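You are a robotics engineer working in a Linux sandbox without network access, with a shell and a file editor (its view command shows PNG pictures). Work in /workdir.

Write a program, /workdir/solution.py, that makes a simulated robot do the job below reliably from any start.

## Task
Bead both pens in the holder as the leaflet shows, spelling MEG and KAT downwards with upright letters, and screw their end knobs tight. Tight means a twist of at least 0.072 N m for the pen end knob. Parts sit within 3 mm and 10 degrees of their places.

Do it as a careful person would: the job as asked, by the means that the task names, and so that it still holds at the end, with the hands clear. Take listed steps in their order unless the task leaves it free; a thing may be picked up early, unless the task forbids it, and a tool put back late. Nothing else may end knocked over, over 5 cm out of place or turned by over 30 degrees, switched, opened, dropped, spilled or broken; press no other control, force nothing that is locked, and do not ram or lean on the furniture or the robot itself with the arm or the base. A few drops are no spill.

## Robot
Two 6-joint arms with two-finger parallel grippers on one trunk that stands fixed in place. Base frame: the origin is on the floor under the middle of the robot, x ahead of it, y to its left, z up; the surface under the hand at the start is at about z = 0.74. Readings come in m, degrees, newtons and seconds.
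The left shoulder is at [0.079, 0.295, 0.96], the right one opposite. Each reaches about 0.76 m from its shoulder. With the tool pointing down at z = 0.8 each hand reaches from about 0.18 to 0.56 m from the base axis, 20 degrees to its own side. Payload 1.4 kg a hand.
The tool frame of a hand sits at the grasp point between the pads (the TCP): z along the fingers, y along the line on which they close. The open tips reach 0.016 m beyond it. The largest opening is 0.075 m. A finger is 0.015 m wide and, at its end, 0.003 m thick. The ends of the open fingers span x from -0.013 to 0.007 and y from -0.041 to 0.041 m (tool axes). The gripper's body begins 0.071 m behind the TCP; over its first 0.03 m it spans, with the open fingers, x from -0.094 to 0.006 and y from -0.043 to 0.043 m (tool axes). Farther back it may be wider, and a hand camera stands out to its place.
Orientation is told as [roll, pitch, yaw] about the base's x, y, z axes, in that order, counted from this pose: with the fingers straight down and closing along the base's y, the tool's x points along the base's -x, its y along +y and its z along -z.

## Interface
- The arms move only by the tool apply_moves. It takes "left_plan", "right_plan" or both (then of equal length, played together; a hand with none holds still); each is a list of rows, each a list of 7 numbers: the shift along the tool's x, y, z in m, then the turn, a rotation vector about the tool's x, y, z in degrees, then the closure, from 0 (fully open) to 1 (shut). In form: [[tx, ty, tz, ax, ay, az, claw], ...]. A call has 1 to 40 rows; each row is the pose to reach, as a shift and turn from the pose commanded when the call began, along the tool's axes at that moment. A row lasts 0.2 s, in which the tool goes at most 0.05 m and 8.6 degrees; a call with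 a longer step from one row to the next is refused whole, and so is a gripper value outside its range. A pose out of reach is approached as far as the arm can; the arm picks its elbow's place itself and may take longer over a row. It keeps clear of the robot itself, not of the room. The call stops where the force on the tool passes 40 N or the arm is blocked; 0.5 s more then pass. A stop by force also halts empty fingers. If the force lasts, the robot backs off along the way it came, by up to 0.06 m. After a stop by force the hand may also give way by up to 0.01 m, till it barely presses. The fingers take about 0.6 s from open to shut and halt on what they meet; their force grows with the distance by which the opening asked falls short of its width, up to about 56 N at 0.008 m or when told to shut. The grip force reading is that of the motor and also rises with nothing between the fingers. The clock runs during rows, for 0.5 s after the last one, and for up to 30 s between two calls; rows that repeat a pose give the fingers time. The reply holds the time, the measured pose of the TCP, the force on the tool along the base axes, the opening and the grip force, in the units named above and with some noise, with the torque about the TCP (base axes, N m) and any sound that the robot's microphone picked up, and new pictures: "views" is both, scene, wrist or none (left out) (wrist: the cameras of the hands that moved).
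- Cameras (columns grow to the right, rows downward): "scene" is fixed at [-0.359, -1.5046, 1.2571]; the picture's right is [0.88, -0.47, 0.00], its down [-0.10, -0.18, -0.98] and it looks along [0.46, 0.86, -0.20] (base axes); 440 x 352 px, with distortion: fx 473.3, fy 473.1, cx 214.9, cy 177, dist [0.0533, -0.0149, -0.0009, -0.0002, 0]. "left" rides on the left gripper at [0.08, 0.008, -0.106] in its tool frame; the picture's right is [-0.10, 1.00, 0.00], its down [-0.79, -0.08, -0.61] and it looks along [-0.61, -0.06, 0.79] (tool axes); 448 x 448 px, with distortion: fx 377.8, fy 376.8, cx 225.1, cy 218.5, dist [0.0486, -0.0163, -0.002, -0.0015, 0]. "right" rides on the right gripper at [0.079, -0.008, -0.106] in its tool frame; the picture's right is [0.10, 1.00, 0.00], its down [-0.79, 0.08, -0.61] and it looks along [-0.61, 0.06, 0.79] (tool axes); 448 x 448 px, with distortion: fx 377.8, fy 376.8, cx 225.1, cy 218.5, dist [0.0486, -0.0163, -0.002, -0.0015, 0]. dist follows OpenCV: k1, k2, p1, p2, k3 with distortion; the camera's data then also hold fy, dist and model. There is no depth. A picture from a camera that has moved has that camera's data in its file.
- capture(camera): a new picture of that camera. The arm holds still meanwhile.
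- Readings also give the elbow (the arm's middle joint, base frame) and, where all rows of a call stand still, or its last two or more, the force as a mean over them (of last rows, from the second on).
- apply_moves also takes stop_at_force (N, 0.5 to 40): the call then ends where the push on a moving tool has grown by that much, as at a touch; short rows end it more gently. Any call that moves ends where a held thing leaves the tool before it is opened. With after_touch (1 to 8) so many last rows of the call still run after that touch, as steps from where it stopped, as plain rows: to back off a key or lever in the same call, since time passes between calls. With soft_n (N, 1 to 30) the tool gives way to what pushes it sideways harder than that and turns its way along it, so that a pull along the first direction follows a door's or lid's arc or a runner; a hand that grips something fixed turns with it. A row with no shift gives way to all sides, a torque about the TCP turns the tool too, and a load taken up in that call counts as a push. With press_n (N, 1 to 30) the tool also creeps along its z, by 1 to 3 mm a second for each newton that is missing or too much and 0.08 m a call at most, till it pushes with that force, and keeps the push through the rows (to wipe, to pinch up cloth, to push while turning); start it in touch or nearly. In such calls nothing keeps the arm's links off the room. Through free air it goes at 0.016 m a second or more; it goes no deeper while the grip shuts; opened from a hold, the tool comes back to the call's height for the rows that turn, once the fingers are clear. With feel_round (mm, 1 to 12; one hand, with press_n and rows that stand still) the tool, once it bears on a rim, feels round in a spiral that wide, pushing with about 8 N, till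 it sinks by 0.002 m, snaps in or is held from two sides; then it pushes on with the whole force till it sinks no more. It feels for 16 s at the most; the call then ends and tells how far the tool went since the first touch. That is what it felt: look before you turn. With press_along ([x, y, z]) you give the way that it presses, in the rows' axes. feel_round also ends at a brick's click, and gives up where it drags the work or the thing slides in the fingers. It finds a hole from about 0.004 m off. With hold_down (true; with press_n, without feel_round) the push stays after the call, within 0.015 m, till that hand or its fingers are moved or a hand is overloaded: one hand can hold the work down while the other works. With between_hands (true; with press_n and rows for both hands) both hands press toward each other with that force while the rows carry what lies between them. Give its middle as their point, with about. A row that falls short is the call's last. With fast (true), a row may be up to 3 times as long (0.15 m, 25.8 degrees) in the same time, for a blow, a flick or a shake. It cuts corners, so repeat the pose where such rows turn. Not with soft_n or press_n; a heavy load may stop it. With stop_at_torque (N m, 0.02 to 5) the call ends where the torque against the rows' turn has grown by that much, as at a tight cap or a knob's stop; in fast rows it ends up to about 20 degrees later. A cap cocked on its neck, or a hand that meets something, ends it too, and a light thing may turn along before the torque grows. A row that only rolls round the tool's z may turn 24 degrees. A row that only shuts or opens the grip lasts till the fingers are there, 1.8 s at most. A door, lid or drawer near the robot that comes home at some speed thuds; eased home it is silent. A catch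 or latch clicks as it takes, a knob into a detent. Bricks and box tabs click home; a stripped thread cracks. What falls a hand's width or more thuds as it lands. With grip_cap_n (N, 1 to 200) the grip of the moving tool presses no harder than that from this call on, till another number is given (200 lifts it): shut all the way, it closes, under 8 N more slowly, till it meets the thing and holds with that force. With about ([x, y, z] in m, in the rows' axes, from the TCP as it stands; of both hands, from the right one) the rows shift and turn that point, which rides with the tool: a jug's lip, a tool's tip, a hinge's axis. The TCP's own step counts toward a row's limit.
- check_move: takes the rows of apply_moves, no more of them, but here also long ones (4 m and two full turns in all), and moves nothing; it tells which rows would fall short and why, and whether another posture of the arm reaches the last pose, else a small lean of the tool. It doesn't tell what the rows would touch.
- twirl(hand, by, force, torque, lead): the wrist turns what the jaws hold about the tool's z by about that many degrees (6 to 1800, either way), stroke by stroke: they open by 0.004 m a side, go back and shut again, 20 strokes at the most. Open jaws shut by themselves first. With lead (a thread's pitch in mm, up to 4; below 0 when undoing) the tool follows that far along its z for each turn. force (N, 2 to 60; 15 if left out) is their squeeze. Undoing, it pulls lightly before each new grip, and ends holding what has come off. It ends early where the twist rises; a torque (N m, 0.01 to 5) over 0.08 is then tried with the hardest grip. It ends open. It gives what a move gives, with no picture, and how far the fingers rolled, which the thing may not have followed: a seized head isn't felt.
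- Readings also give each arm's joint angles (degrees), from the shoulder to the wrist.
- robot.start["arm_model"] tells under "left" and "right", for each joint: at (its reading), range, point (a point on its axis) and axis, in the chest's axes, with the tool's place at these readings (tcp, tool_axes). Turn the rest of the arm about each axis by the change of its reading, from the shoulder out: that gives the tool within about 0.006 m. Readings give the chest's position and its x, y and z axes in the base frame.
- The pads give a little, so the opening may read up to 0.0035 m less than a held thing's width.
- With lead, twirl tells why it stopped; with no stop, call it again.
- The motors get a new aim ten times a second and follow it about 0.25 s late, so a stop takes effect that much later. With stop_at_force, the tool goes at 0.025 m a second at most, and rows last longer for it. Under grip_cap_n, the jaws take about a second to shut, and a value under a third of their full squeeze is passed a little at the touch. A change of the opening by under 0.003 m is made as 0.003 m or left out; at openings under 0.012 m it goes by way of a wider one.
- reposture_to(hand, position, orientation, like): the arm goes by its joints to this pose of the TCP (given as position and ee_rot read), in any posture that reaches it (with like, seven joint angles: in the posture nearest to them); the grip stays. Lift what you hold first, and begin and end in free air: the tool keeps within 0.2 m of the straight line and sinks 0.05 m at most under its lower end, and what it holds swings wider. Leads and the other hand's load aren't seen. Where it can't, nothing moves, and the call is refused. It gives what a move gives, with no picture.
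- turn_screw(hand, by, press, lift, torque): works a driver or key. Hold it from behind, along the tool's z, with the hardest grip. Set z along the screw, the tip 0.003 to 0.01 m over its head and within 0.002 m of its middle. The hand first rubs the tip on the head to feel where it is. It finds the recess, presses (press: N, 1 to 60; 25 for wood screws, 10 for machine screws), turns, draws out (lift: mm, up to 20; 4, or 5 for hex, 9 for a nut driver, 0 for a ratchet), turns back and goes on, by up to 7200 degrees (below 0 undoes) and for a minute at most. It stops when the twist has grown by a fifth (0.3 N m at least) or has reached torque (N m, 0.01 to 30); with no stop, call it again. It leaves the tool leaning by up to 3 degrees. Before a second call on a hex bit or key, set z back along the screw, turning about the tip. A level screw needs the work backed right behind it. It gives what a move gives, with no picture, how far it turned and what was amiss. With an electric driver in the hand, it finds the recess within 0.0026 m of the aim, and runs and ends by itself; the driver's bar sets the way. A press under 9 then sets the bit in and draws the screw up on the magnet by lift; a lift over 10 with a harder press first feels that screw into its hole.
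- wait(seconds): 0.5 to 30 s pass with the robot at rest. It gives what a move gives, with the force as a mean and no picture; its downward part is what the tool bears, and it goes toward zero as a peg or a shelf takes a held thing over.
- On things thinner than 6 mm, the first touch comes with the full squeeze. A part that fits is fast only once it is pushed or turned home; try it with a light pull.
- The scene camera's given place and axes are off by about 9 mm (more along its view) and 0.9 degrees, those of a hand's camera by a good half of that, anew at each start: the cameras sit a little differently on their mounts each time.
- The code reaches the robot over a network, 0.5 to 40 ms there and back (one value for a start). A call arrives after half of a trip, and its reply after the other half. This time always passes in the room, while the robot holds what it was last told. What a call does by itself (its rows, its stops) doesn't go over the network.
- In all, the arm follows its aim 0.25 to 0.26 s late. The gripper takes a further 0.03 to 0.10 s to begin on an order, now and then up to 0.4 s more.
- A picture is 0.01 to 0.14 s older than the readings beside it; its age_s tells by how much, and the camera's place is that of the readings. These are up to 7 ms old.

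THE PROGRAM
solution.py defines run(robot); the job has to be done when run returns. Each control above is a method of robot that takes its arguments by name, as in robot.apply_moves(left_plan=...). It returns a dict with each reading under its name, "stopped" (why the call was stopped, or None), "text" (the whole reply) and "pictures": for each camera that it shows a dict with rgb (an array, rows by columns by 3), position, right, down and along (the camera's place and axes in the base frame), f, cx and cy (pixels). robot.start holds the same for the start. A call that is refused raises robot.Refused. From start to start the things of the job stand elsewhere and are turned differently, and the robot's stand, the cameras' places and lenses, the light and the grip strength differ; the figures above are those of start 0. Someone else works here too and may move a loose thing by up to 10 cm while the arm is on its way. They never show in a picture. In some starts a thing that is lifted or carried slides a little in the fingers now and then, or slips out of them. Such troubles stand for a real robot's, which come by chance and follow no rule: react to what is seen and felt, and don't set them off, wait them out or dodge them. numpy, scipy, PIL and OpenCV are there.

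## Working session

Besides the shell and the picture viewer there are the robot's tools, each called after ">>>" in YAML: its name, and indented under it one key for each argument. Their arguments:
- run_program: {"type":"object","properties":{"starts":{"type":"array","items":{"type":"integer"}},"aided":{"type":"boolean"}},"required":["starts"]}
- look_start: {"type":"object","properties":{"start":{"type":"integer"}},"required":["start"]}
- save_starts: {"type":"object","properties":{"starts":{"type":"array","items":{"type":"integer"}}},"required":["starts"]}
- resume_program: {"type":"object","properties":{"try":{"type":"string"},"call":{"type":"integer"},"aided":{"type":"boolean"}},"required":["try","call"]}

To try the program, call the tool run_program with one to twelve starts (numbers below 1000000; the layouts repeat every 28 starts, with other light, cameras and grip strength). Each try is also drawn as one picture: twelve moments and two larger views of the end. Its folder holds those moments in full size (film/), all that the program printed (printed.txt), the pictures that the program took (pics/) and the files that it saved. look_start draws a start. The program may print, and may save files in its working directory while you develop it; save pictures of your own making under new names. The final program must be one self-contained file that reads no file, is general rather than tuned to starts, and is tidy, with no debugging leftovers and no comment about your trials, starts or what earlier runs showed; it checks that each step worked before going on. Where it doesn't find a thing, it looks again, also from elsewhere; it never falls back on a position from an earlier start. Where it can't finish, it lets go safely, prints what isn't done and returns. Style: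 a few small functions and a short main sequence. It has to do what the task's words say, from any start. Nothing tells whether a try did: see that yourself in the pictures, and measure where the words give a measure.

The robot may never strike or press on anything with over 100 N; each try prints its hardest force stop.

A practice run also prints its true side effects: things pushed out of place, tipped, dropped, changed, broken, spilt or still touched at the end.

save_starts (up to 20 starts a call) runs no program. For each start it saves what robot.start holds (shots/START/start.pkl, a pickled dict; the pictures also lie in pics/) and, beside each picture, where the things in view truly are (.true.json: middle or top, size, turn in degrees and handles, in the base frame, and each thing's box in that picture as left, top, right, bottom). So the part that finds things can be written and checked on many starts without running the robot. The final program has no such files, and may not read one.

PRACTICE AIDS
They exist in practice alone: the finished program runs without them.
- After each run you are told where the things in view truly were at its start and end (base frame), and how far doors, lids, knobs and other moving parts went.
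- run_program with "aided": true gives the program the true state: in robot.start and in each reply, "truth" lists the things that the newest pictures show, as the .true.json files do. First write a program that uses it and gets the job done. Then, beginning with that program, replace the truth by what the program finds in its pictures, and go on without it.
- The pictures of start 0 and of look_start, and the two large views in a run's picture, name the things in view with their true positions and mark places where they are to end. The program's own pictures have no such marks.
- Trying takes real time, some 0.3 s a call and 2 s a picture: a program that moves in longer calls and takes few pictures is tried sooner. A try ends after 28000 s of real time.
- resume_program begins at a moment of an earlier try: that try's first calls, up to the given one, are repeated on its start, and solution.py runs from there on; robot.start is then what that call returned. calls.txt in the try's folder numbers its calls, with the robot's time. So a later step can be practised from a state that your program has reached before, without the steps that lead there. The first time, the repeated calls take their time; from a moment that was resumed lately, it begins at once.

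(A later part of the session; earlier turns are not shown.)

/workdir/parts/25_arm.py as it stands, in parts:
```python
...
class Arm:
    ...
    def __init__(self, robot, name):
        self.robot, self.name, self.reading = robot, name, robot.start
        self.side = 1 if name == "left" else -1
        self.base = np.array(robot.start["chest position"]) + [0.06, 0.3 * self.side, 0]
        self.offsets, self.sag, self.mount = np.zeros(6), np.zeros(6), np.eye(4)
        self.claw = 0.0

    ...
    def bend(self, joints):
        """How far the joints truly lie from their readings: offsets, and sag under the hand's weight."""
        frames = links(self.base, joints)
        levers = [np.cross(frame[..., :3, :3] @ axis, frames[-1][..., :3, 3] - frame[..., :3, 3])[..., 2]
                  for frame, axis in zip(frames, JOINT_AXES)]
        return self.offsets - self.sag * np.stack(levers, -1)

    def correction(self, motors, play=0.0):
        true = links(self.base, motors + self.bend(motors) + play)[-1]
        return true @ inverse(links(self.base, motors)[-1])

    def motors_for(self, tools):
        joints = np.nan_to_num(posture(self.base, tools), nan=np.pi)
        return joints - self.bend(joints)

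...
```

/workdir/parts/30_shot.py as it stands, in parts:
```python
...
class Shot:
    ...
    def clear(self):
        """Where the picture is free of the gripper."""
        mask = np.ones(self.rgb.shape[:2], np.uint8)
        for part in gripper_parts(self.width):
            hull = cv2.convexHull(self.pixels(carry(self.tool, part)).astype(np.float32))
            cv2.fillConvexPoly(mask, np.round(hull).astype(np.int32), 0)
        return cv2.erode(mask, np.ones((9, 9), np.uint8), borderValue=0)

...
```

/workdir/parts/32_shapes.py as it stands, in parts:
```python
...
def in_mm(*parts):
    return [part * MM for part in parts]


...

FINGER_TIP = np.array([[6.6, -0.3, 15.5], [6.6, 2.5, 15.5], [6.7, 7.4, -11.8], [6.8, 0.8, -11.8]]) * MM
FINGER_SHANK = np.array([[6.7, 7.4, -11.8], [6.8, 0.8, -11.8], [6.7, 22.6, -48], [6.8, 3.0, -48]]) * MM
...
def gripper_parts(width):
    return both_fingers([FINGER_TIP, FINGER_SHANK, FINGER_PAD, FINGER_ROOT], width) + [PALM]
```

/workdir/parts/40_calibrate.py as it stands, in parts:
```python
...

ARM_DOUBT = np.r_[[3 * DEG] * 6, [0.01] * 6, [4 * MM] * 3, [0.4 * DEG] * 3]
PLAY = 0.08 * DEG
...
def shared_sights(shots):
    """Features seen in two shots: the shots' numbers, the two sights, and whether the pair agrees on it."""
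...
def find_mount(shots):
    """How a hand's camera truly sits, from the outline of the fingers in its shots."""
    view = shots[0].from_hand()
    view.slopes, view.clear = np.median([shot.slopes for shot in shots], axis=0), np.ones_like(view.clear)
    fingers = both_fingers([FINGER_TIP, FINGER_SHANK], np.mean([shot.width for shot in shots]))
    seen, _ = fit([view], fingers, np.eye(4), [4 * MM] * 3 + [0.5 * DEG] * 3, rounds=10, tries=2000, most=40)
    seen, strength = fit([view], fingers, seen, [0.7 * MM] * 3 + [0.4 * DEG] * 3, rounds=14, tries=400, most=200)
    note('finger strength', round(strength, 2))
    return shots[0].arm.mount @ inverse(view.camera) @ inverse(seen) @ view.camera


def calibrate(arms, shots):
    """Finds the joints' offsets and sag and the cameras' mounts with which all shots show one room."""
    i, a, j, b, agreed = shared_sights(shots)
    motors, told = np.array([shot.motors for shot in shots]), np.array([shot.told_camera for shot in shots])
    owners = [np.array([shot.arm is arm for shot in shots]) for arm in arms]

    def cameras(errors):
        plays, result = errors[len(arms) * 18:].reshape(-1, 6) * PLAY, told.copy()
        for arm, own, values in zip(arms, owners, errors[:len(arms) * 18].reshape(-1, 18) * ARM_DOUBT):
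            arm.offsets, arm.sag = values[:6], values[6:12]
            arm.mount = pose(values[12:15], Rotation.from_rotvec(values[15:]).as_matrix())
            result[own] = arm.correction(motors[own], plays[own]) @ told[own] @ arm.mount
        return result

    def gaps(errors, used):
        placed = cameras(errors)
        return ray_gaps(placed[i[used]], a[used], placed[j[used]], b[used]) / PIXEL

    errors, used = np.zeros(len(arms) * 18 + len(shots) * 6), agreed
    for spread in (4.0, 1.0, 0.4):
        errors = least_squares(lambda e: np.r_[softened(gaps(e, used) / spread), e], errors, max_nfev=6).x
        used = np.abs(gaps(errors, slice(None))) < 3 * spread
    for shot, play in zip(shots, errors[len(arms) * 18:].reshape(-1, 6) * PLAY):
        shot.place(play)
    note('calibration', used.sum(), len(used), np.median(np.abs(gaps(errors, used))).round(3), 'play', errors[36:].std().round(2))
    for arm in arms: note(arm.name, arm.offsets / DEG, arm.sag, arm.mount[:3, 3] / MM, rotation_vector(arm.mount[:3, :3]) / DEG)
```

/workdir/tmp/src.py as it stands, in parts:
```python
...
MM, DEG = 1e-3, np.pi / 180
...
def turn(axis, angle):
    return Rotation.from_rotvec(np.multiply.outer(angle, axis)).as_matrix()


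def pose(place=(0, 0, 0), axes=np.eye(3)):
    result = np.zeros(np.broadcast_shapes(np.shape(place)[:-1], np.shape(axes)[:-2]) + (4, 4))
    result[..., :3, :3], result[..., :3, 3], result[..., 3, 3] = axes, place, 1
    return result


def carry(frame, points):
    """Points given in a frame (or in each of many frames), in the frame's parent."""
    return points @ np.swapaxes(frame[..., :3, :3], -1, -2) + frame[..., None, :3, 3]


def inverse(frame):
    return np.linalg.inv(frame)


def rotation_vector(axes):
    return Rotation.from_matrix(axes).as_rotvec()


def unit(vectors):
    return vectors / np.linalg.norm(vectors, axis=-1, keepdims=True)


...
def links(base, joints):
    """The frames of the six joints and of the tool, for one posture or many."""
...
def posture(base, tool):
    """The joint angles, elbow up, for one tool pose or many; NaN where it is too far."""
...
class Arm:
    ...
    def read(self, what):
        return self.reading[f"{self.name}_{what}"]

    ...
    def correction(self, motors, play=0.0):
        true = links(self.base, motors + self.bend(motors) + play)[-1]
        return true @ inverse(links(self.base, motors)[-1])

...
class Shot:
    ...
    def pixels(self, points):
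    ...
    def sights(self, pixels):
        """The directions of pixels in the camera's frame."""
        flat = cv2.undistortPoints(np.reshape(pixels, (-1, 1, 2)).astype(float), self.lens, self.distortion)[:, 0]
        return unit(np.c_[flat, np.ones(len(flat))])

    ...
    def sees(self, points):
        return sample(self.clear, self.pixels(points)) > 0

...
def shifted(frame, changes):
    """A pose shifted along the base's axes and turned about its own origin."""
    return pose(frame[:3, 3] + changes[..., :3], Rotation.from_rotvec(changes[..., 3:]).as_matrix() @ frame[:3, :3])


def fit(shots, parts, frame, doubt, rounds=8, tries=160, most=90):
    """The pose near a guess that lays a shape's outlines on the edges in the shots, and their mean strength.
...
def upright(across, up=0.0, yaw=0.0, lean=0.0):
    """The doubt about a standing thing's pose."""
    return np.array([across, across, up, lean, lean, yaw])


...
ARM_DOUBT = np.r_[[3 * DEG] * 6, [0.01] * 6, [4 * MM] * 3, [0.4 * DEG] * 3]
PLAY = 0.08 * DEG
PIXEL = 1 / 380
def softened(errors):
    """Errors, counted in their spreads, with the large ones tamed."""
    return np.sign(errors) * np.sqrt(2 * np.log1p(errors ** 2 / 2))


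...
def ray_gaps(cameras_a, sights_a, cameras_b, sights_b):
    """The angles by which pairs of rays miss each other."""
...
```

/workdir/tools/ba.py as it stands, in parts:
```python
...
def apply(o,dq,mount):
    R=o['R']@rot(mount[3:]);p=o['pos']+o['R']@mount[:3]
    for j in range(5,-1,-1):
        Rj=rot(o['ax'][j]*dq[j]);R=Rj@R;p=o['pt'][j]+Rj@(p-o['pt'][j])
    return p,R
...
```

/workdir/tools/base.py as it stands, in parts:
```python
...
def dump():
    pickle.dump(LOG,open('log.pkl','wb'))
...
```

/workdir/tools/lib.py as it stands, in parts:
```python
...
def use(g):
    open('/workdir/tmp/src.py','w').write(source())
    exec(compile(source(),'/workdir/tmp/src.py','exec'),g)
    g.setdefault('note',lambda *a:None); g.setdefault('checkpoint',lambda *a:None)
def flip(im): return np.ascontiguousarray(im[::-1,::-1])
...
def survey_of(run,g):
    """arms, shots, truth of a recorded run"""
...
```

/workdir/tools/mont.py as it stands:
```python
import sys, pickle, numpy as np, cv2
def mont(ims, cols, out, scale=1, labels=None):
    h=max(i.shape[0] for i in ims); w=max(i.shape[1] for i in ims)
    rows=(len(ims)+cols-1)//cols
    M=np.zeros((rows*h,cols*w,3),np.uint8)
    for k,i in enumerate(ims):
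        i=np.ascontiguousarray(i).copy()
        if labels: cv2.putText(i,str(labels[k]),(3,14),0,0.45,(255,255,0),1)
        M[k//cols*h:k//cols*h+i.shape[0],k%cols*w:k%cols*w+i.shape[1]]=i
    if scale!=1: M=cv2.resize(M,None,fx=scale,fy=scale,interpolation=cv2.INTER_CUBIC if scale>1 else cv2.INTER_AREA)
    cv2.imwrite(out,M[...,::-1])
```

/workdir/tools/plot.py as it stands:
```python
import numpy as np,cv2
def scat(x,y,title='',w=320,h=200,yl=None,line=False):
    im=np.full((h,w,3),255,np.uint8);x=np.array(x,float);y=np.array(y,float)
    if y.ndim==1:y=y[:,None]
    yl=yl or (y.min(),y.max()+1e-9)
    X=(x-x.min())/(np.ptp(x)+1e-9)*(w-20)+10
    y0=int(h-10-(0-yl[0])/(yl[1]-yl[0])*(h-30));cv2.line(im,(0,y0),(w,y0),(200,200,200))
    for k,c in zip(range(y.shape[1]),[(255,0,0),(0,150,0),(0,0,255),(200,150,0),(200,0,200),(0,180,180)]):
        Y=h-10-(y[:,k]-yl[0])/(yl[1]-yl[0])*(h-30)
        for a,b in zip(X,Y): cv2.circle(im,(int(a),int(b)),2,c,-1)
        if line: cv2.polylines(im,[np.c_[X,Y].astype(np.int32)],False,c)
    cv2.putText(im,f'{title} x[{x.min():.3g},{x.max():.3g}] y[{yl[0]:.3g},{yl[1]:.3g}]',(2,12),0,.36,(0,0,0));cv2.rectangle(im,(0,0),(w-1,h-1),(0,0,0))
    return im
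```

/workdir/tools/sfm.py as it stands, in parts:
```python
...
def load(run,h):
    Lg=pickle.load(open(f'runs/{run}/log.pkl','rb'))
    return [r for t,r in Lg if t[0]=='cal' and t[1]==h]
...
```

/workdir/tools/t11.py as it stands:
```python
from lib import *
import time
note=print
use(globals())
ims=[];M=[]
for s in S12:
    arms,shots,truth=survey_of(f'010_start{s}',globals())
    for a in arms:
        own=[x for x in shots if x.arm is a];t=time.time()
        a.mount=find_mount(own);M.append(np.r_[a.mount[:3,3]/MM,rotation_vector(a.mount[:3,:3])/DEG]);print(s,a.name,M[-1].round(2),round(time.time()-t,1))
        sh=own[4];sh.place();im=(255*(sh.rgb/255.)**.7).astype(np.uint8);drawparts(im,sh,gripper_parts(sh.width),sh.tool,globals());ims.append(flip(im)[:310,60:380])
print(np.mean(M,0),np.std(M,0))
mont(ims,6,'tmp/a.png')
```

View /workdir/tmp/a.png

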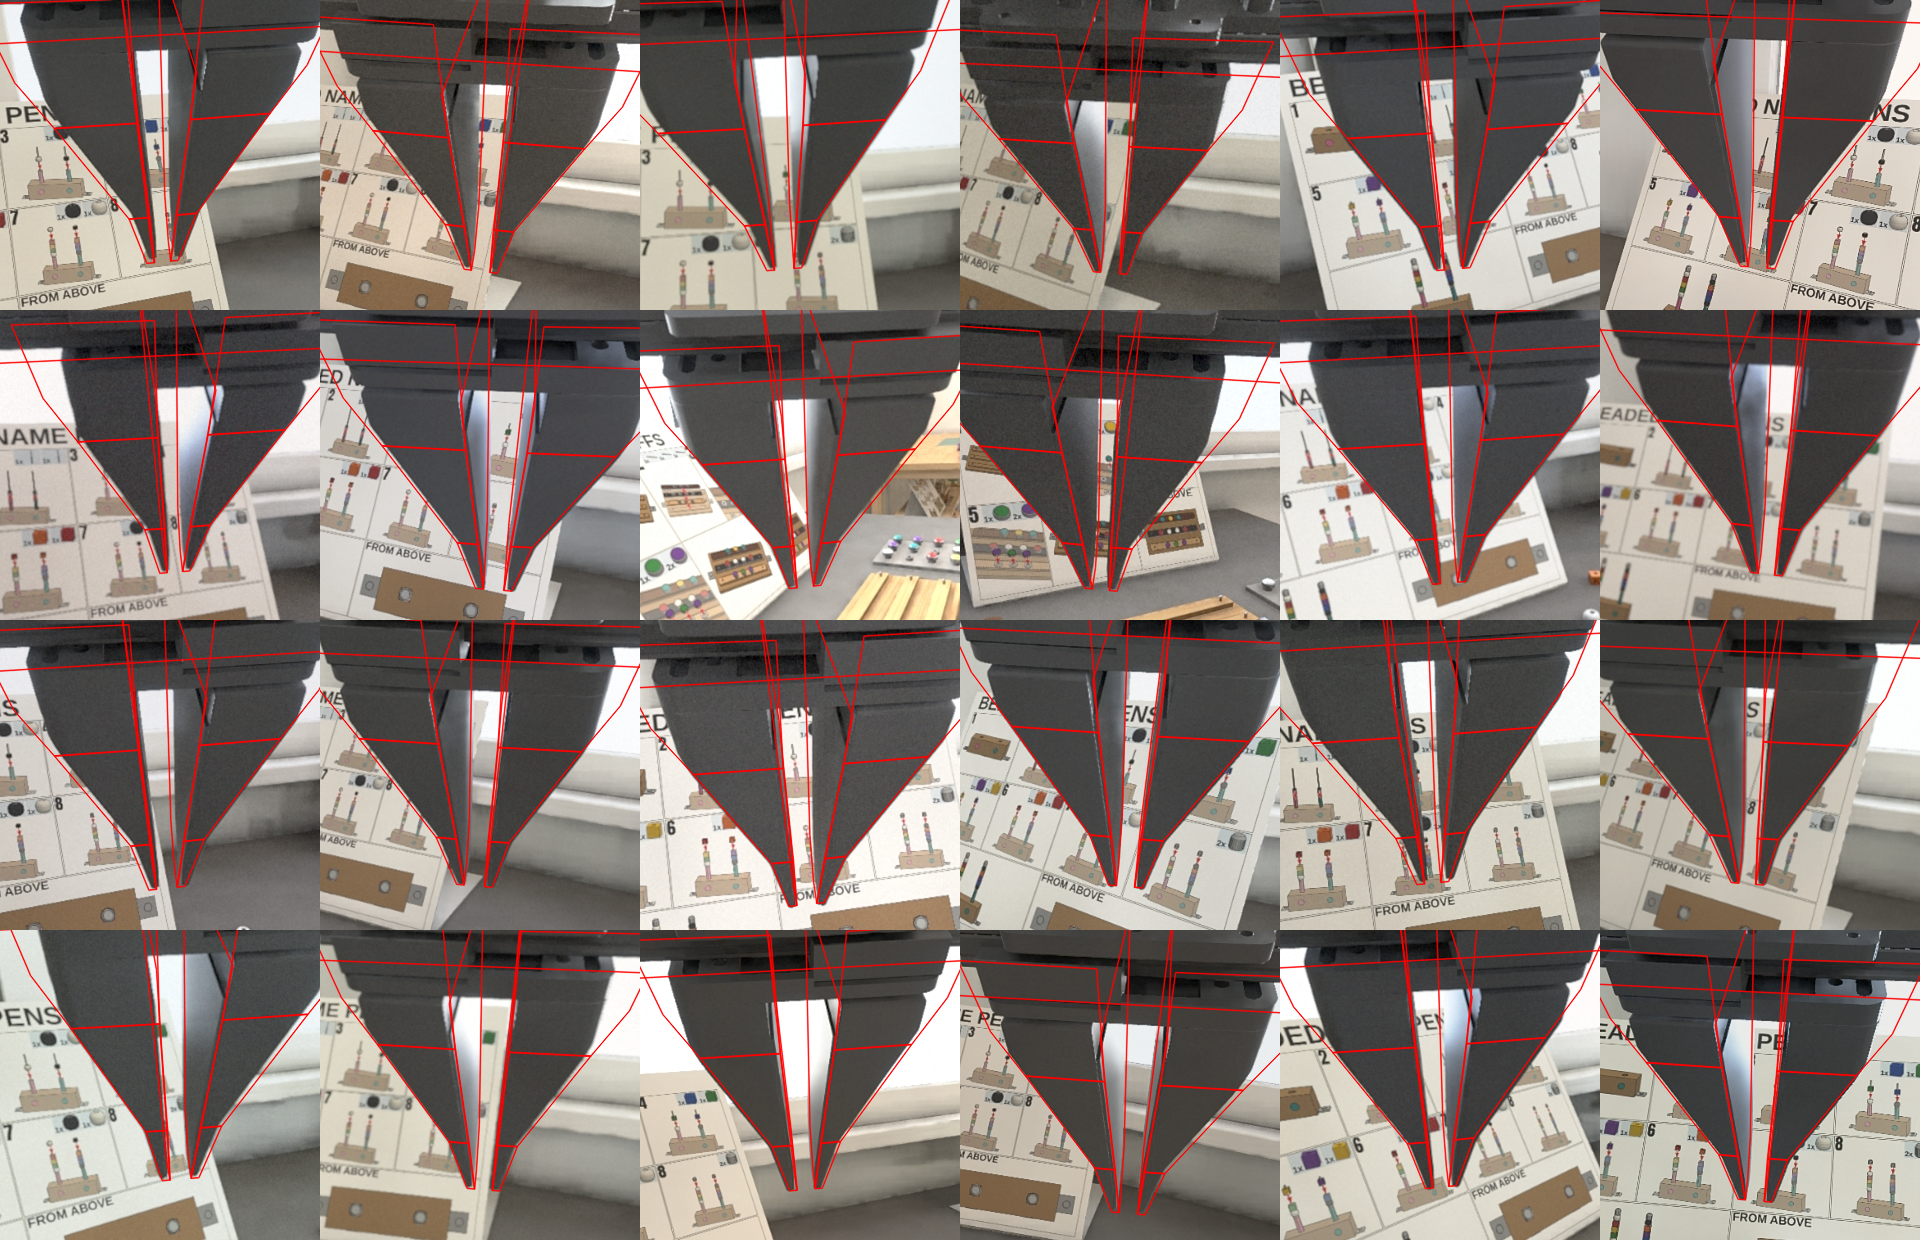

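```bash
cd /workdir && python3 - <<'E'
s=open('parts/32_shapes.py').read()
s=s[:s.index('FINGER_TIP = ')]+'''FINGER_EDGES = in_mm(np.array([[6.6, 2.5, 15.5], [6.7, 7.4, -11.8]]), np.array([[6.7, 7.4, -11.8], [6.7, 22.6, -48]]),
                     np.array([[6.6, -0.3, 15.5], [-3, 0, 16], [-15.4, 0, 3.3], [-32, 1.2, -15], [6.8, 1.0, -15]]))
FINGER = in_mm(np.array([[6.6, 2.5, 15.5], [6.6, -0.3, 15.5], [-3, 0, 16], [-3, 2.5, 16], [6.7, 7.4, -11.8],
                         [6.8, 0.8, -11.8], [-29, 1, -11.8], [-29, 6, -11.8], [-15.4, 0, 3.3]]),
               np.array([[6.7, 7.4, -11.8], [6.8, 0.8, -11.8], [-29, 1, -11.8], [-29, 6, -11.8], [6.7, 25, -53],
                         [6.7, 25, -75], [6.8, 3.5, -75], [-72, 3.5, -60], [-72, 20, -60]]))
PALM = in_mm(np.array(list(product((-60, 8), (-48, 48), (-100, -66)))))


def both_fingers(parts, width):
    return [(part + width / 2 * Y) * [1, side, 1] for part in parts for side in (1, -1)]


'''
open('parts/32_shapes.py','w').write(s)
s=open('parts/30_shot.py').read()
s=s.replace('gripper_parts(self.width)','both_fingers(FINGER, self.width) + PALM')
open('parts/30_shot.py','w').write(s)
s=open('parts/40_calibrate.py').read()
s=s.replace('[FINGER_TIP, FINGER_SHANK]','FINGER_EDGES').replace('most=200','most=120').replace("seen, _ = fit([view], fingers,","seen, _ = fit([view], fingers[:4],")
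open('parts/40_calibrate.py','w').write(s)
E
sed -i 's/gripper_parts(sh.width)/both_fingers(FINGER,sh.width)+PALM/' tools/t11.py; python3 tools/t11.py | paste - -
```

```text
finger strength 1.68	0 left [-0.34 -3.34  2.86  0.29  0.58 -0.53] 0.6
finger strength 1.71	0 right [-0.46 -0.66 -3.08  0.37 -0.08  0.03] 0.5
finger strength 1.41	3 left [-6.79 -1.83  4.23 -0.22  0.23 -0.11] 0.5
finger strength 1.34	3 right [-1.83  0.7  -6.35  0.27 -0.95  1.32] 0.5
finger strength 1.26	4 left [ 2.78 -0.79 -2.5   0.39  0.56 -0.17] 0.5
finger strength 1.5	4 right [-2.1  -3.19  7.76 -0.05 -0.07  0.72] 0.5
finger strength 1.41	7 left [ 4.98 -2.1  -3.59  0.45 -0.28  0.01] 0.5
finger strength 1.72	7 right [4.47 1.71 2.95 0.13 0.24 0.94] 0.5
finger strength 1.85	9 left [ 1.36  2.3   0.5   0.72  0.14 -0.58] 0.5
finger strength 1.63	9 right [-9.06  2.47  3.54  0.21  0.45 -0.77] 0.5
finger strength 1.46	10 left [ 0.34  0.64  4.55  0.3   0.51 -0.14] 0.5
finger strength 1.53	10 right [ 1.4  -4.67  4.75 -0.07  0.42 -0.14] 0.5
finger strength 1.44	11 left [ 0.02 -1.28  2.91  0.08  0.78 -0.12] 0.5
finger strength 1.45	11 right [-3.06 -3.55 -2.08 -0.1   0.09  0.04] 0.5
finger strength 1.42	19 left [-0.77  3.9   5.87  0.05  0.36 -0.52] 0.5
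finger strength 1.5	19 right [ 2.68 -3.65  7.4  -0.04 -0.   -0.22] 0.5
finger strength 1.52	22 left [-3.41 -3.91  8.54  0.09 -0.13  0.54] 0.5
finger strength 1.34	22 right [-6.1  -4.23  0.97 -0.05  0.44  0.06] 0.5
finger strength 1.25	24 left [ 6.86 -8.48  4.28  0.4  -0.03  0.28] 0.5
finger strength 1.18	24 right [-1.83 -4.36 -2.77  0.26  0.73 -0.11] 0.5
finger strength 1.61	25 left [ 0.06 -4.72 -4.01  0.15  0.4  -0.19] 0.5
finger strength 1.64	25 right [ 2.67  2.74  0.28 -0.31 -0.18 -0.09] 0.5
finger strength 1.75	26 left [-1.99 -4.64  0.17  0.26  0.18  0.02] 0.5
finger strength 1.69	26 right [-1.68 -1.08 -3.53  0.14  0.01  0.11] 0.5
[-0.4915 -1.7511  1.4033  0.1545  0.1838  0.0155] [3.6358 2.9792 4.0984 0.2292 0.3713 0.4661]	
```

```bash
cd /workdir && python3 - <<'E'
s=open('parts/40_calibrate.py').read()
s=s.replace("ARM_DOUBT = np.r_[[3 * DEG] * 6, [0.01] * 6, [4 * MM] * 3, [0.4 * DEG] * 3]","ARM_DOUBT = np.r_[[3 * DEG] * 6, [0.01] * 6, [0.5 * MM] * 3, [0.35 * DEG] * 3]")
s=s.replace('''    i, a, j, b, agreed = shared_sights(shots)
''','''    i, a, j, b, agreed = shared_sights(shots)
    mounts = [find_mount([shot for shot in shots if shot.arm is arm]) for arm in arms]
''')
s=s.replace("for arm, own, values in zip(arms, owners, errors","for arm, own, mount, values in zip(arms, owners, mounts, errors")
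s=s.replace("arm.mount = pose(values[12:15], Rotation.from_rotvec(values[15:]).as_matrix())","arm.mount = shifted(mount @ pose(0.12 * Z), values[12:]) @ pose(-0.12 * Z)")
open('parts/40_calibrate.py','w').write(s)
E
cat >> tools/lib.py <<'E'
def shape_of(t,g):
    n=t['name']
    return g['CUBE'] if 'letter' in n else g['ROUND'] if 'round' in n else g['KNOB'] if 'knob' in n else None
def savecal(s,arms,shots,truth):
    for a in arms: a.robot=a.reading=None
    for x in shots:
        for k in ('lab','slopes','clear'): x.__dict__.pop(k,None)
    pickle.dump((arms,shots,truth),open(f'/workdir/tmp/cal_{s}.pkl','wb'))
def loadcal(s): return pickle.load(open(f'/workdir/tmp/cal_{s}.pkl','rb'))
def rigid(A,B):
    from scipy.spatial.transform import Rotation
    a,b=A.mean(0),B.mean(0);R=Rotation.align_vectors(B-b,A-a)[0]
    return R,b-a,(R.apply(A-a)+b-B)
E
cat > tools/t8.py <<'E'
from lib import *
import time
use(globals())
for s in map(int,sys.argv[1:]):
    arms,shots,truth=survey_of(f'010_start{s}',globals());t=time.time()
    calibrate(arms,shots)
    A=[];B=[];shift=np.zeros(3)
    for t in sorted(truth,key=lambda t:'round' not in t['name']):
        sh=shape_of(t,globals())
        if sh is None or t['tilt']>5: continue
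        c=np.array(t['centre']);f=pose(c+shift,turn(Z,t['yaw']*DEG))
        own=[x for x in shots if x.sees(c[None])[0] and np.linalg.norm(x.eye-c)<.45]
        if len(own)<3: continue
        f,_=fit(own,sh,f,upright(8*MM,4*MM),tries=500,rounds=6,most=30)
        f,st=fit(own,sh,f,upright(1*MM,1*MM,3*DEG))
        A.append(f[:3,3]);B.append(c);shift=np.median(np.array(A)-B,0);t['found']=f
    A=np.array(A);B=np.array(B);ok=np.linalg.norm(A-B-shift,axis=1)<.012
    R,d,e=rigid(A[ok],B[ok])
    print(s,ok.sum(),len(ok),'shift',(-d/MM).round(1),'rot',(R.as_rotvec()/DEG).round(2),'res',(e/MM).std(0).round(2),'scale',round(A[ok].std(0)[:2].sum()/B[ok].std(0)[:2].sum(),4))
    savecal(s,arms,shots,truth)
E
cat > tools/par.sh <<'E'
#!/bin/bash
# par.sh script : runs the script on the 12 survey starts in two processes
export OMP_NUM_THREADS=1 OPENBLAS_NUM_THREADS=1; cd /workdir
python3 $1 0 3 4 7 9 10 > tmp/o1 2>&1 &  python3 $1 11 19 22 24 25 26 > tmp/o2 2>&1; wait; cat tmp/o1 tmp/o2
E
chmod +x tools/par.sh; tools/par.sh tools/t8.py
```

```text
0 13 13 shift [ 4.6  2.6 -7.9] rot [-0.25 -0.6  -0.07] res [0.41 0.42 0.37] scale 1.0005
3 13 13 shift [ 12.  -11.4 -10.5] rot [-1.19  0.54  1.07] res [0.82 0.53 1.85] scale 0.9984
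4 11 11 shift [-1.2 12.4  4.7] rot [-0.08 -0.48 -1.63] res [0.5  0.32 0.99] scale 0.9955
7 12 12 shift [  8.  -19.1   2.8] rot [-1.19  1.56  1.92] res [0.93 1.36 1.23] scale 1.0082
9 10 10 shift [ 10.   -1.3 -14.9] rot [ 0.46 -0.52  0.29] res [3.31 2.04 0.4 ] scale 1.0102
10 11 11 shift [ 1.4  5.7 10.2] rot [ 0.85  0.55 -1.2 ] res [0.62 1.06 1.63] scale 0.9999
11 13 13 shift [-3.3  0.4  1.5] rot [ 0.21 -0.22 -0.17] res [0.5  0.56 0.44] scale 0.9968
19 10 10 shift [ 2.   5.1 -7. ] rot [-0.38  0.09 -0.99] res [0.9  0.59 1.42] scale 1.0051
22 14 14 shift [ 0.2 -6.9 -3.8] rot [-0.23 -0.47  0.36] res [0.62 0.58 0.72] scale 0.9974
24 11 11 shift [-6.6 -2.5  5.9] rot [ 0.36 -0.11  0.79] res [0.85 0.65 1.25] scale 0.9968
25 12 12 shift [ 12.6 -20.2  -9.8] rot [-0.17 -0.71  2.24] res [0.52 0.4  0.37] scale 1.0039
26 13 13 shift [ 2.9  0.8 -4.3] rot [ 1.35 -0.19  0.83] res [1.96 1.48 3.81] scale 1.0032
```

```bash
cd /workdir && cat > tools/gold0.py <<'E'
from lib import *
use(globals())
for s in map(int,sys.argv[1:]):
    arms,shots,truth=loadcal(s);obs=[];P=[]
    for t in truth:
        if 'found' not in t: continue
        sh=shape_of(t,globals());f=t['found'];P.append(t['centre'])
        for k,x in enumerate(shots):
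            d=np.linalg.norm(x.eye-f[:3,3])
            if d>.45 or not x.sees(carry(f,sh[0])).all(): continue
            D=np.c_[x.camera[:3,:2].T*d*PIXEL,np.zeros((2,3))]
            g,st=fit([x],sh,f,D*2.5,rounds=7)
            if st>.8: obs.append((k,len(P)-1,*x.sights(x.pixels(g[:3,3]))[0],st))
    pickle.dump((shared_sights(shots),np.array(obs),np.array(P),[find_mount([x for x in shots if x.arm is a]) for a in arms]),open(f'tmp/gold_{s}.pkl','wb'));print(s,len(obs))
E
tools/par.sh tools/gold0.py | tr '\n' ' '
cat > tools/gold1.py <<'E'
from lib import *
use(globals())
def solve(s,basedoubt=(15*MM,15*MM,15*MM,1e-6,1e-6,1e-6),play=PLAY):
    arms,shots,truth=loadcal(s);(i,a,j,b,agreed),obs,P,mounts=pickle.load(open(f'tmp/gold_{s}.pkl','rb'))
    motors,told=np.array([x.motors for x in shots]),np.array([x.told_camera for x in shots]);owners=[np.array([x.arm is arm for x in shots]) for arm in arms]
    D=np.r_[ARM_DOUBT,basedoubt];n=len(D);k=obs[:,0].astype(int);m=obs[:,1].astype(int)
    def cameras(e):
        plays,res=e[2*n:2*n+120].reshape(-1,6)*play,told.copy()
        for arm,own,mount,v in zip(arms,owners,mounts,e[:2*n].reshape(2,n)*D):
            arm.offsets,arm.sag=v[:6],v[6:12];arm.mount=shifted(mount@pose(.12*Z),v[12:18])@pose(-.12*Z);arm.B=shifted(pose(arm.base),v[18:24])@pose(-arm.base)
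            res[own]=arm.B@arm.correction(motors[own],plays[own])@told[own]@arm.mount
        return res
    def parts(e):
        C=cameras(e);p=(P+e[2*n+120:].reshape(-1,3)*[.3,.3,.1]*MM)[m];v=unit(np.einsum('nij,ni->nj',C[k,:3,:3],p-C[k,:3,3]))
        return ray_gaps(C[i],a,C[j],b)/PIXEL,(v-obs[:,2:5])[:,:2].ravel()/PIXEL
    e=np.zeros(2*n+120+P.size);used=agreed
    for sp in (8,2,.6,.35):
        def f(e):
            g,h=parts(e);return np.r_[softened(g[used]/sp),softened(h/sp),e]
        r=least_squares(f,e,max_nfev=7);e=r.x;g,h=parts(e);used=np.abs(g)<3*sp
    return arms,shots,e,D,g,h,used,r,cameras(e)
if __name__=='__main__':
  for s in map(int,sys.argv[1:]):
    arms,shots,e,D,g,h,used,r,C=solve(s);n=len(D)
    print(s,'used',used.sum(),'med',np.median(abs(g[used])).round(2),np.median(abs(h)).round(2),'play',e[2*n:2*n+120].std().round(2))
    for a,v in zip(arms,e[:2*n].reshape(2,n)*D):
        err=np.array([(c@inverse(a.mount)@inverse(x.told_camera)@x.told)[:3,3]-x.told[:3,3] for x,c in zip(shots,C) if x.arm is a])/MM
        print('  ',(v[:6]/DEG).round(1),'sag',(v[7:10]*1e3).round(),'base',(v[18:21]/MM).round(1),'tcp err',err.mean(0).round(1),err.std(0).round(1))
    pickle.dump((C,[a.mount for a in arms]),open(f'tmp/goldC_{s}.pkl','wb'))
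E
tools/par.sh tools/gold1.py
```

```text
0 58 3 53 4 44 7 59 9 33 10 49 11 64 19 41 22 69 24 49 25 57 26 53 0 used 1603 med 0.14 0.16 play 0.88
   [-0.2  0.5  0.2 -2.2  1.6  1.4] sag [16. 12.  5.] base [-8.7 -0.2  8.5] tcp err [-0.5 -1.3  2.1] [1.  2.5 1.8]
   [-0.1  0.1  1.2 -2.1  0.2 -1. ] sag [10. 12.  9.] base [-3.9 -1.8  8.6] tcp err [-1.1  0.3  0.6] [1.1 1.  1. ]
3 used 2052 med 0.17 0.18 play 1.24
   [ 0.6  3.4 -2.3 -5.2  0.1  1.5] sag [-12.  32. -12.] base [-29.1  -0.2  20.3] tcp err [-2.2 -7.8  9.4] [2.6 6.8 5.5]
   [-0.4 -0.1  0.1 -0.1  1.5  0.4] sag [ 4. 12. 10.] base [-2.  -4.2 -1. ] tcp err [-3.  -3.  -2.2] [0.6 1.1 0.9]
4 used 1406 med 0.13 0.15 play 0.75
   [-1.   0.1 -2.1  5.3  2.1 -1. ] sag [11. 12. 22.] base [12.5  1.5 -8.9] tcp err [-0.9  7.6 -3.2] [2.2 3.7 3.7]
   [-0.4  0.3 -0.6 -1.3  0.7  1.7] sag [11. 12.  4.] base [-6.8  0.8  2.4] tcp err [-0.5  1.8  0.7] [1.1 1.5 1.5]
7 used 2555 med 0.19 0.32 play 1.35
   [ 0.5 -0.4  0.  -3.8 -0.8  1.4] sag [32. 25.  1.] base [-19.7  -0.3  13.4] tcp err [-6.7 -5.6 10.3] [2.4 3.5 2.2]
   [ 0.3 -1.5 -2.5  5.3 -1.  -0.5] sag [19.  3. 19.] base [  8.9   1.2 -25.6] tcp err [-3.1 -4.4 -8.6] [2.  3.3 2.6]
9 used 1535 med 0.15 0.19 play 0.72
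   [-0.5 -0.3 -0.2 -2.3  2.6 -0. ] sag [16. 11.  6.] base [-11.7  -3.6   5.3] tcp err [-1.9 -3.4  5. ] [0.8 3.  2.3]
   [-0.   1.2  0.3 -1.7 -0.1 -3.8] sag [ 4. 14.  7.] base [-6.4 -3.3 15.1] tcp err [-1.9  0.7  4.6] [1.7 1.7 2.3]
10 used 2078 med 0.17 0.19 play 0.98
   [-0.6  0.  -1.6  3.6 -0.4 -1.8] sag [10. 17. 25.] base [ 9.8  6.9 -7. ] tcp err [-0.8  7.7 -2.9] [1.3 3.  3.1]
   [ 0.2 -0.2  1.6 -3.4 -1.6 -2.7] sag [11. 15. 11.] base [-9.6  2.6 12.7] tcp err [-2.4  4.1  4.4] [1.5 2.5 1.5]
11 used 1500 med 0.15 0.15 play 0.74
   [-0.2 -0.6 -0.6  2.4  0.   3. ] sag [18. 14. 24.] base [ 7.   5.3 -2.7] tcp err [-1.3  5.4 -0.6] [1.5 2.  2.5]
   [ 0.6  1.3 -0.  -0.3 -1.4 -0. ] sag [-2. 18.  9.] base [ 0.3 -2.2 11.5] tcp err [ 0.6 -2.   2.5] [0.9 1.1 2.1]
19 used 1509 med 0.17 0.21 play 0.89
   [-0.7  0.8  1.1 -0.5  1.7 -0.9] sag [ 21.  17. -14.] base [ 5.2  1.5 20.5] tcp err [2.3 3.3 6.8] [0.9 1.8 3.3]
   [ 0.  -0.4 -0.2  0.2  0.4 -1. ] sag [16. 16.  5.] base [-0.1 -2.4 -1.2] tcp err [-1.7 -0.9 -1.2] [0.8 0.7 1.1]
22 used 1640 med 0.15 0.18 play 0.97
   [-0.6  0.9 -0.4 -1.4  1.2  1.6] sag [11. 14. 11.] base [-5.   5.7 13.4] tcp err [0.3 1.7 6.8] [1.3 2.  2.1]
   [-0.2  0.6 -0.1  0.8  0.1 -0.7] sag [ 5. 22.  2.] base [3.1 1.2 6.2] tcp err [-0.1 -1.   0.2] [1.1 1.2 2.5]
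24 used 2419 med 0.18 0.26 play 1.06
   [ 0.3 -0.1 -1.8  2.4 -0.9  1.4] sag [22. 16. 12.] base [ 3.4  2.4 -7.3] tcp err [-0.7  2.3 -3.3] [1.3 1.7 2.6]
   [ 0.6 -0.1 -0.4  1.7 -0.3 -3.6] sag [ 9. 11. 21.] base [ 8.6 -8.9  2.2] tcp err [ 1.3 -5.8  2. ] [1.5 1.7 1.8]
25 used 1602 med 0.12 0.15 play 0.92
   [-0.  -0.2 -0.9 -4.9  0.5 -0.4] sag [ 7. 13. 12.] base [-25.3   1.4   2.4] tcp err [-4.6 -5.5  7.3] [2.8 5.5 5. ]
   [ 0.4  0.1  0.4 -1.4 -2.2  2.5] sag [15. 11. 12.] base [-3.8  4.4  8.2] tcp err [0.9 0.6 2.7] [1.  1.6 1.2]
26 used 1886 med 0.19 0.63 play 1.18
   [ 0.3 -1.1  0.1  0.2 -0.8 -4.3] sag [17. 18. 20.] base [-0.2 -1.8 -7.2] tcp err [-1.8  1.8 -4.7] [1.3 1.1 1.3]
   [ 0.3  1.6 -0.7 -1.3  0.  -1.1] sag [10. 16.  1.] base [-5.1 -6.1 21.5] tcp err [ 0.3 -0.4 11.8] [1.4 2.  3.3]
```

```bash
cd /workdir && cat > tools/gold2.py <<'E'
from gold1 import *
for s in map(int,sys.argv[1:]):
    arms,shots,e,D,g,h,used,r,C=solve(s);n=len(D)
    st=pickle.load(open(f'shots/{s}/start.pkl','rb'));out=[]
    for a,v in zip(arms,e[:2*n].reshape(2,n)*D):
        a.reading=st;T=a.B@a.tool
        print(s,a.name,a.told[:3,3].round(3),'err at start',((T[:3,3]-a.told[:3,3])/MM).round(1),(rotation_vector(T[:3,:3]@a.told[:3,:3].T)/DEG).round(1))
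        out.append((a.base,v,a.motors))
    pickle.dump(out,open(f'tmp/goldv_{s}.pkl','wb'))
E
tools/par.sh tools/gold2.py
```

```text
0 left [0.322 0.229 0.973] err at start [0.2 0.4 2.5] [ 1.3 -1.6  1.2]
0 right [ 0.281 -0.431  0.971] err at start [-1.4 -2.   1.2] [-0.  -0.6 -1.1]
3 left [0.319 0.233 0.973] err at start [ 1.3 -4.6  9.2] [-0.7 -3.7  2.1]
3 right [ 0.285 -0.431  0.972] err at start [-1.5 -1.8 -2.3] [ 1.4 -0.6 -0. ]
4 left [0.301 0.147 0.999] err at start [ 0.3 10.4  0.3] [ 3.5  2.2 -2.1]
4 right [ 0.258 -0.088  1.005] err at start [-1.3  4.4  1.3] [ 1.3 -0.5  1.4]
7 left [0.308 0.246 1.001] err at start [-5.1 -4.   9.6] [-1.4 -3.2  1.9]
7 right [ 0.287 -0.421  1.004] err at start [-4.6  6.  -7.3] [-0.3  1.8 -0.2]
9 left [0.29  0.375 1.029] err at start [-3.5  4.1  4.8] [ 3.1 -1.6 -0.5]
9 right [0.271 0.025 0.974] err at start [-2.3  3.5  4. ] [-0.2 -0.  -3.8]
10 left [0.292 0.162 1.016] err at start [-0.6  9.4  0.3] [ 0.7  2.2 -2.3]
10 right [ 0.28  -0.433  0.999] err at start [-4.9 -1.8  4.5] [-2.1 -0.8 -2.6]
11 left [0.297 0.261 1.03 ] err at start [-1.6  3.5  1.9] [0.3 1.5 2.8]
11 right [ 0.298 -0.4    0.971] err at start [ 0.8 -3.7  5.8] [-0.9  1.5  0.6]
19 left [0.317 0.107 0.973] err at start [2.5 5.  9. ] [ 2.5  0.8 -1.6]
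19 right [ 0.259 -0.467  1.023] err at start [-0.3 -0.  -0.4] [ 0.4 -0.2 -1. ]
22 left [0.298 0.152 0.973] err at start [1.3 1.7 7.9] [ 0.8 -1.1  1. ]
22 right [ 0.282 -0.431  1.019] err at start [-0.3  2.4  3.2] [ 0.8  1.5 -0.9]
24 left [0.285 0.174 1.033] err at start [-1.2  2.  -0.5] [-0.4  1.3  1.7]
24 right [ 0.287 -0.421  0.971] err at start [ 4.3 -1.9  4.4] [ 0.3  1.4 -3. ]
25 left [0.289 0.268 0.974] err at start [-1.3  0.3  2.6] [-0.2 -5.7 -0.4]
25 right [ 0.306 -0.383  0.97 ] err at start [-1.5 -2.9  4.4] [-2.2  0.2  2.8]
26 left [0.336 0.256 1.003] err at start [-2.6  1.1 -4.5] [-0.8 -0.2 -3.9]
26 right [ 0.282 -0.429  0.971] err at start [ 2.9 -7.3 15. ] [-0.  -0.1 -0.8]
```

```bash
cd /workdir && python3 - <<'E'
s=open('parts/25_arm.py').read()
s=s.replace("self.offsets, self.sag, self.mount = np.zeros(6), np.zeros(6), np.eye(4)","self.offsets, self.sag, self.shift, self.mount = np.zeros(6), np.zeros(6), np.zeros(3), np.eye(4)")
s=s.replace("true = links(self.base, motors + self.bend(motors) + play)[-1]","true = links(self.base + self.shift, motors + self.bend(motors) + play)[-1]")
s=s.replace("posture(self.base, tools), nan","posture(self.base + self.shift, tools), nan")
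open('parts/25_arm.py','w').write(s)
s=open('parts/40_calibrate.py').read()
s=s.replace("ARM_DOUBT = np.r_[[3 * DEG] * 6, [0.01] * 6, [0.5 * MM] * 3, [0.35 * DEG] * 3]","""ARM_DOUBT = np.r_[np.array([0.6, 1.5, 1.5, 3, 2, 2.5]) * DEG, [0.005] * 6, [25 * MM] * 3, [0.4 * MM] * 3, [0.35 * DEG] * 3]
USUAL_SAG = 0.013""")
s=s.replace("* 18","* 21").replace("-1, 18","-1, 21").replace("errors[36:]","errors[42:]")
s=s.replace("arm.offsets, arm.sag = values[:6], values[6:12]","arm.offsets, arm.sag, arm.shift = values[:6], USUAL_SAG + values[6:12], values[12:15]").replace("values[12:])","values[15:])")
s=s.replace('''    def gaps(errors, used):
        placed = cameras(errors)
        return ray_gaps(placed[i[used]], a[used], placed[j[used]], b[used]) / PIXEL
''','''    def gaps(errors, used):
        placed = cameras(errors)
        return ray_gaps(placed[i[used]], a[used], placed[j[used]], b[used]) / PIXEL

    def misfit(errors):
        missed = softened(gaps(errors, used) / spread)
        drift = [(arm.correction(motors[own]) @ tools[own] - tools[own])[:, :3, 3].mean(0) for arm, own in zip(arms, owners)]
        return np.r_[missed, np.ravel(drift) / (4 * MM), errors]
''')
s=s.replace("lambda e: np.r_[softened(gaps(e, used) / spread), e]","misfit")
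s=s.replace("    owners = [","    tools = np.array([shot.told for shot in shots])\n    owners = [")
open('parts/40_calibrate.py','w').write(s)
E
tools/par.sh tools/t8.py
```

```text
0 13 13 shift [ 0.6  1.7 -2.6] rot [-0.2  -0.52 -0.21] res [0.44 0.46 0.36] scale 1.0008
3 12 12 shift [ 3.5  4.1 -6. ] rot [-1.09  0.76 -0.55] res [0.58 1.84 1.84] scale 1.0056
4 10 11 shift [ 0.8 -3.2 -0.4] rot [ 0.01 -0.71 -0.52] res [0.55 0.45 0.65] scale 1.0019
7 12 12 shift [ 9.   3.1 -1.5] rot [-0.98  1.71  0.31] res [0.74 1.13 1.18] scale 1.0065
9 10 10 shift [ 1.   2.  -7.7] rot [ 0.34 -0.82 -0.04] res [0.68 0.45 0.7 ] scale 1.0028
10 11 11 shift [ 5.2 -5.6 -3.2] rot [ 0.73  0.35 -0.06] res [1.37 1.75 1.86] scale 1.0088
11 12 12 shift [-0.6 -2.2 -2. ] rot [ 0.26 -0.58  0.32] res [0.32 0.36 0.39] scale 1.0019
19 11 11 shift [ 3.3 -1.2 -3.2] rot [-0.31 -0.06 -0.73] res [1.14 0.79 1.74] scale 1.0069
22 14 14 shift [ 1.4 -0.1 -3.1] rot [-0.2  -0.37 -0.54] res [0.66 0.53 0.85] scale 0.9991
24 11 11 shift [ 1.   0.3 -1.5] rot [0.38 0.19 0.49] res [0.57 1.33 1.14] scale 1.0043
25 13 13 shift [ 2.1  2.7 -7. ] rot [-0.07 -0.62  0.43] res [0.47 0.46 0.37] scale 1.0042
26 13 13 shift [ 1.1 -2.4 -4. ] rot [ 1.28 -0.34  0.89] res [1.94 1.72 3.74] scale 1.0067
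```

```bash
cd /workdir && cat > tools/t12.py <<'E'
from lib import *
use(globals())
s=int(sys.argv[1])
arms,shots,truth=loadcal(s);(i,a,j,b,agreed),obs,P,mounts=pickle.load(open(f'tmp/gold_{s}.pkl','rb'))
C=np.array([x.camera for x in shots]);g=ray_gaps(C[i],a,C[j],b)/PIXEL
for p,q in sorted(set(zip(i,j))):
    m=(i==p)&(j==q)&agreed;print(f'{p}-{q}:{m.sum()}/{np.median(abs(g[m])):.1f}',end='  ')
ims=[]
for k in [2,4,5,6,8,12,13,14,15,16,18,19]:
    x=shots[k];im=x.rgb.copy()
    for idx,v in((i,a),(j,b)):
        m=(idx==k)
        for p,e,ag in zip(x.pixels(carry(x.camera,v[m])),g[m],agreed[m]):
            if abs(e)<1 or ag: cv2.circle(im,tuple(np.round(p).astype(int)),2,(0,255,0) if abs(e)<1 else (255,0,0),-1)
    ims.append(flip(im))
mont(ims,4,'tmp/a.png',labels=[2,4,5,6,8,12,13,14,15,16,18,19])
E
python3 tools/t12.py 26
```

```text
0-19:17/5.4  1-2:25/1.8  1-3:17/0.9  1-4:20/0.1  1-5:26/0.2  1-6:12/9.3  1-7:16/2.4  1-8:23/0.2  1-16:18/2.2  1-19:13/11.9  2-3:40/0.2  2-4:29/10.4  2-5:25/3.2  2-6:14/16.9  2-7:15/4.2  2-8:26/0.3  2-10:12/7.1  2-11:15/13.4  2-12:16/5.2  2-14:14/0.8  2-16:14/1.5  2-17:12/9.1  2-18:12/6.5  2-19:17/36.0  3-4:24/0.3  3-5:23/0.3  3-7:18/0.5  3-8:22/0.3  3-11:14/12.6  3-12:13/21.4  3-13:15/2.1  3-14:17/0.4  3-15:13/32.2  3-16:12/16.1  3-17:12/24.6  4-5:74/0.2  4-6:31/0.3  4-7:16/21.2  4-8:69/0.2  4-10:13/7.1  4-11:30/17.9  4-12:27/0.6  4-13:31/0.5  4-14:57/0.4  4-15:20/0.6  4-16:25/0.3  4-18:30/0.1  4-19:23/17.7  5-6:20/16.2  5-7:30/0.2  5-8:80/0.3  5-11:19/5.5  5-12:18/5.4  5-13:37/0.6  5-14:32/0.3  5-15:23/4.8  5-16:66/0.2  5-18:12/23.7  5-19:34/10.8  6-8:13/1.7  6-9:12/0.9  6-11:18/0.3  6-12:42/0.1  6-13:13/2.6  6-14:17/0.6  6-15:27/0.1  6-18:22/0.2  6-19:20/1.1  7-8:13/4.4  7-9:16/1.2  7-11:14/16.9  7-16:15/5.4  7-19:14/7.6  8-11:16/0.5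  8-12:18/8.5  8-13:23/0.1  8-14:37/0.4  8-15:17/25.7  8-16:52/0.3  8-18:33/0.3  8-19:14/5.5  9-12:12/8.5  9-16:30/0.6  9-19:27/0.4  10-11:19/0.3  10-17:14/5.4  10-19:18/0.4  11-12:19/0.3  11-15:24/8.3  11-16:24/0.2  11-17:13/16.0  11-18:12/0.2  12-13:16/0.1  12-14:17/0.2  12-15:33/0.1  12-17:12/14.6  12-18:18/0.1  12-19:12/17.9  13-14:16/0.2  13-15:22/0.1  13-16:21/0.2  13-17:14/0.3  13-18:25/0.1  13-19:12/31.0  14-15:38/0.3  14-16:20/0.1  14-18:43/0.1  15-16:15/0.8  15-17:24/0.2  15-18:31/0.1  16-17:18/5.5  16-19:20/6.0  17-18:12/10.6  17-19:32/0.2  
```

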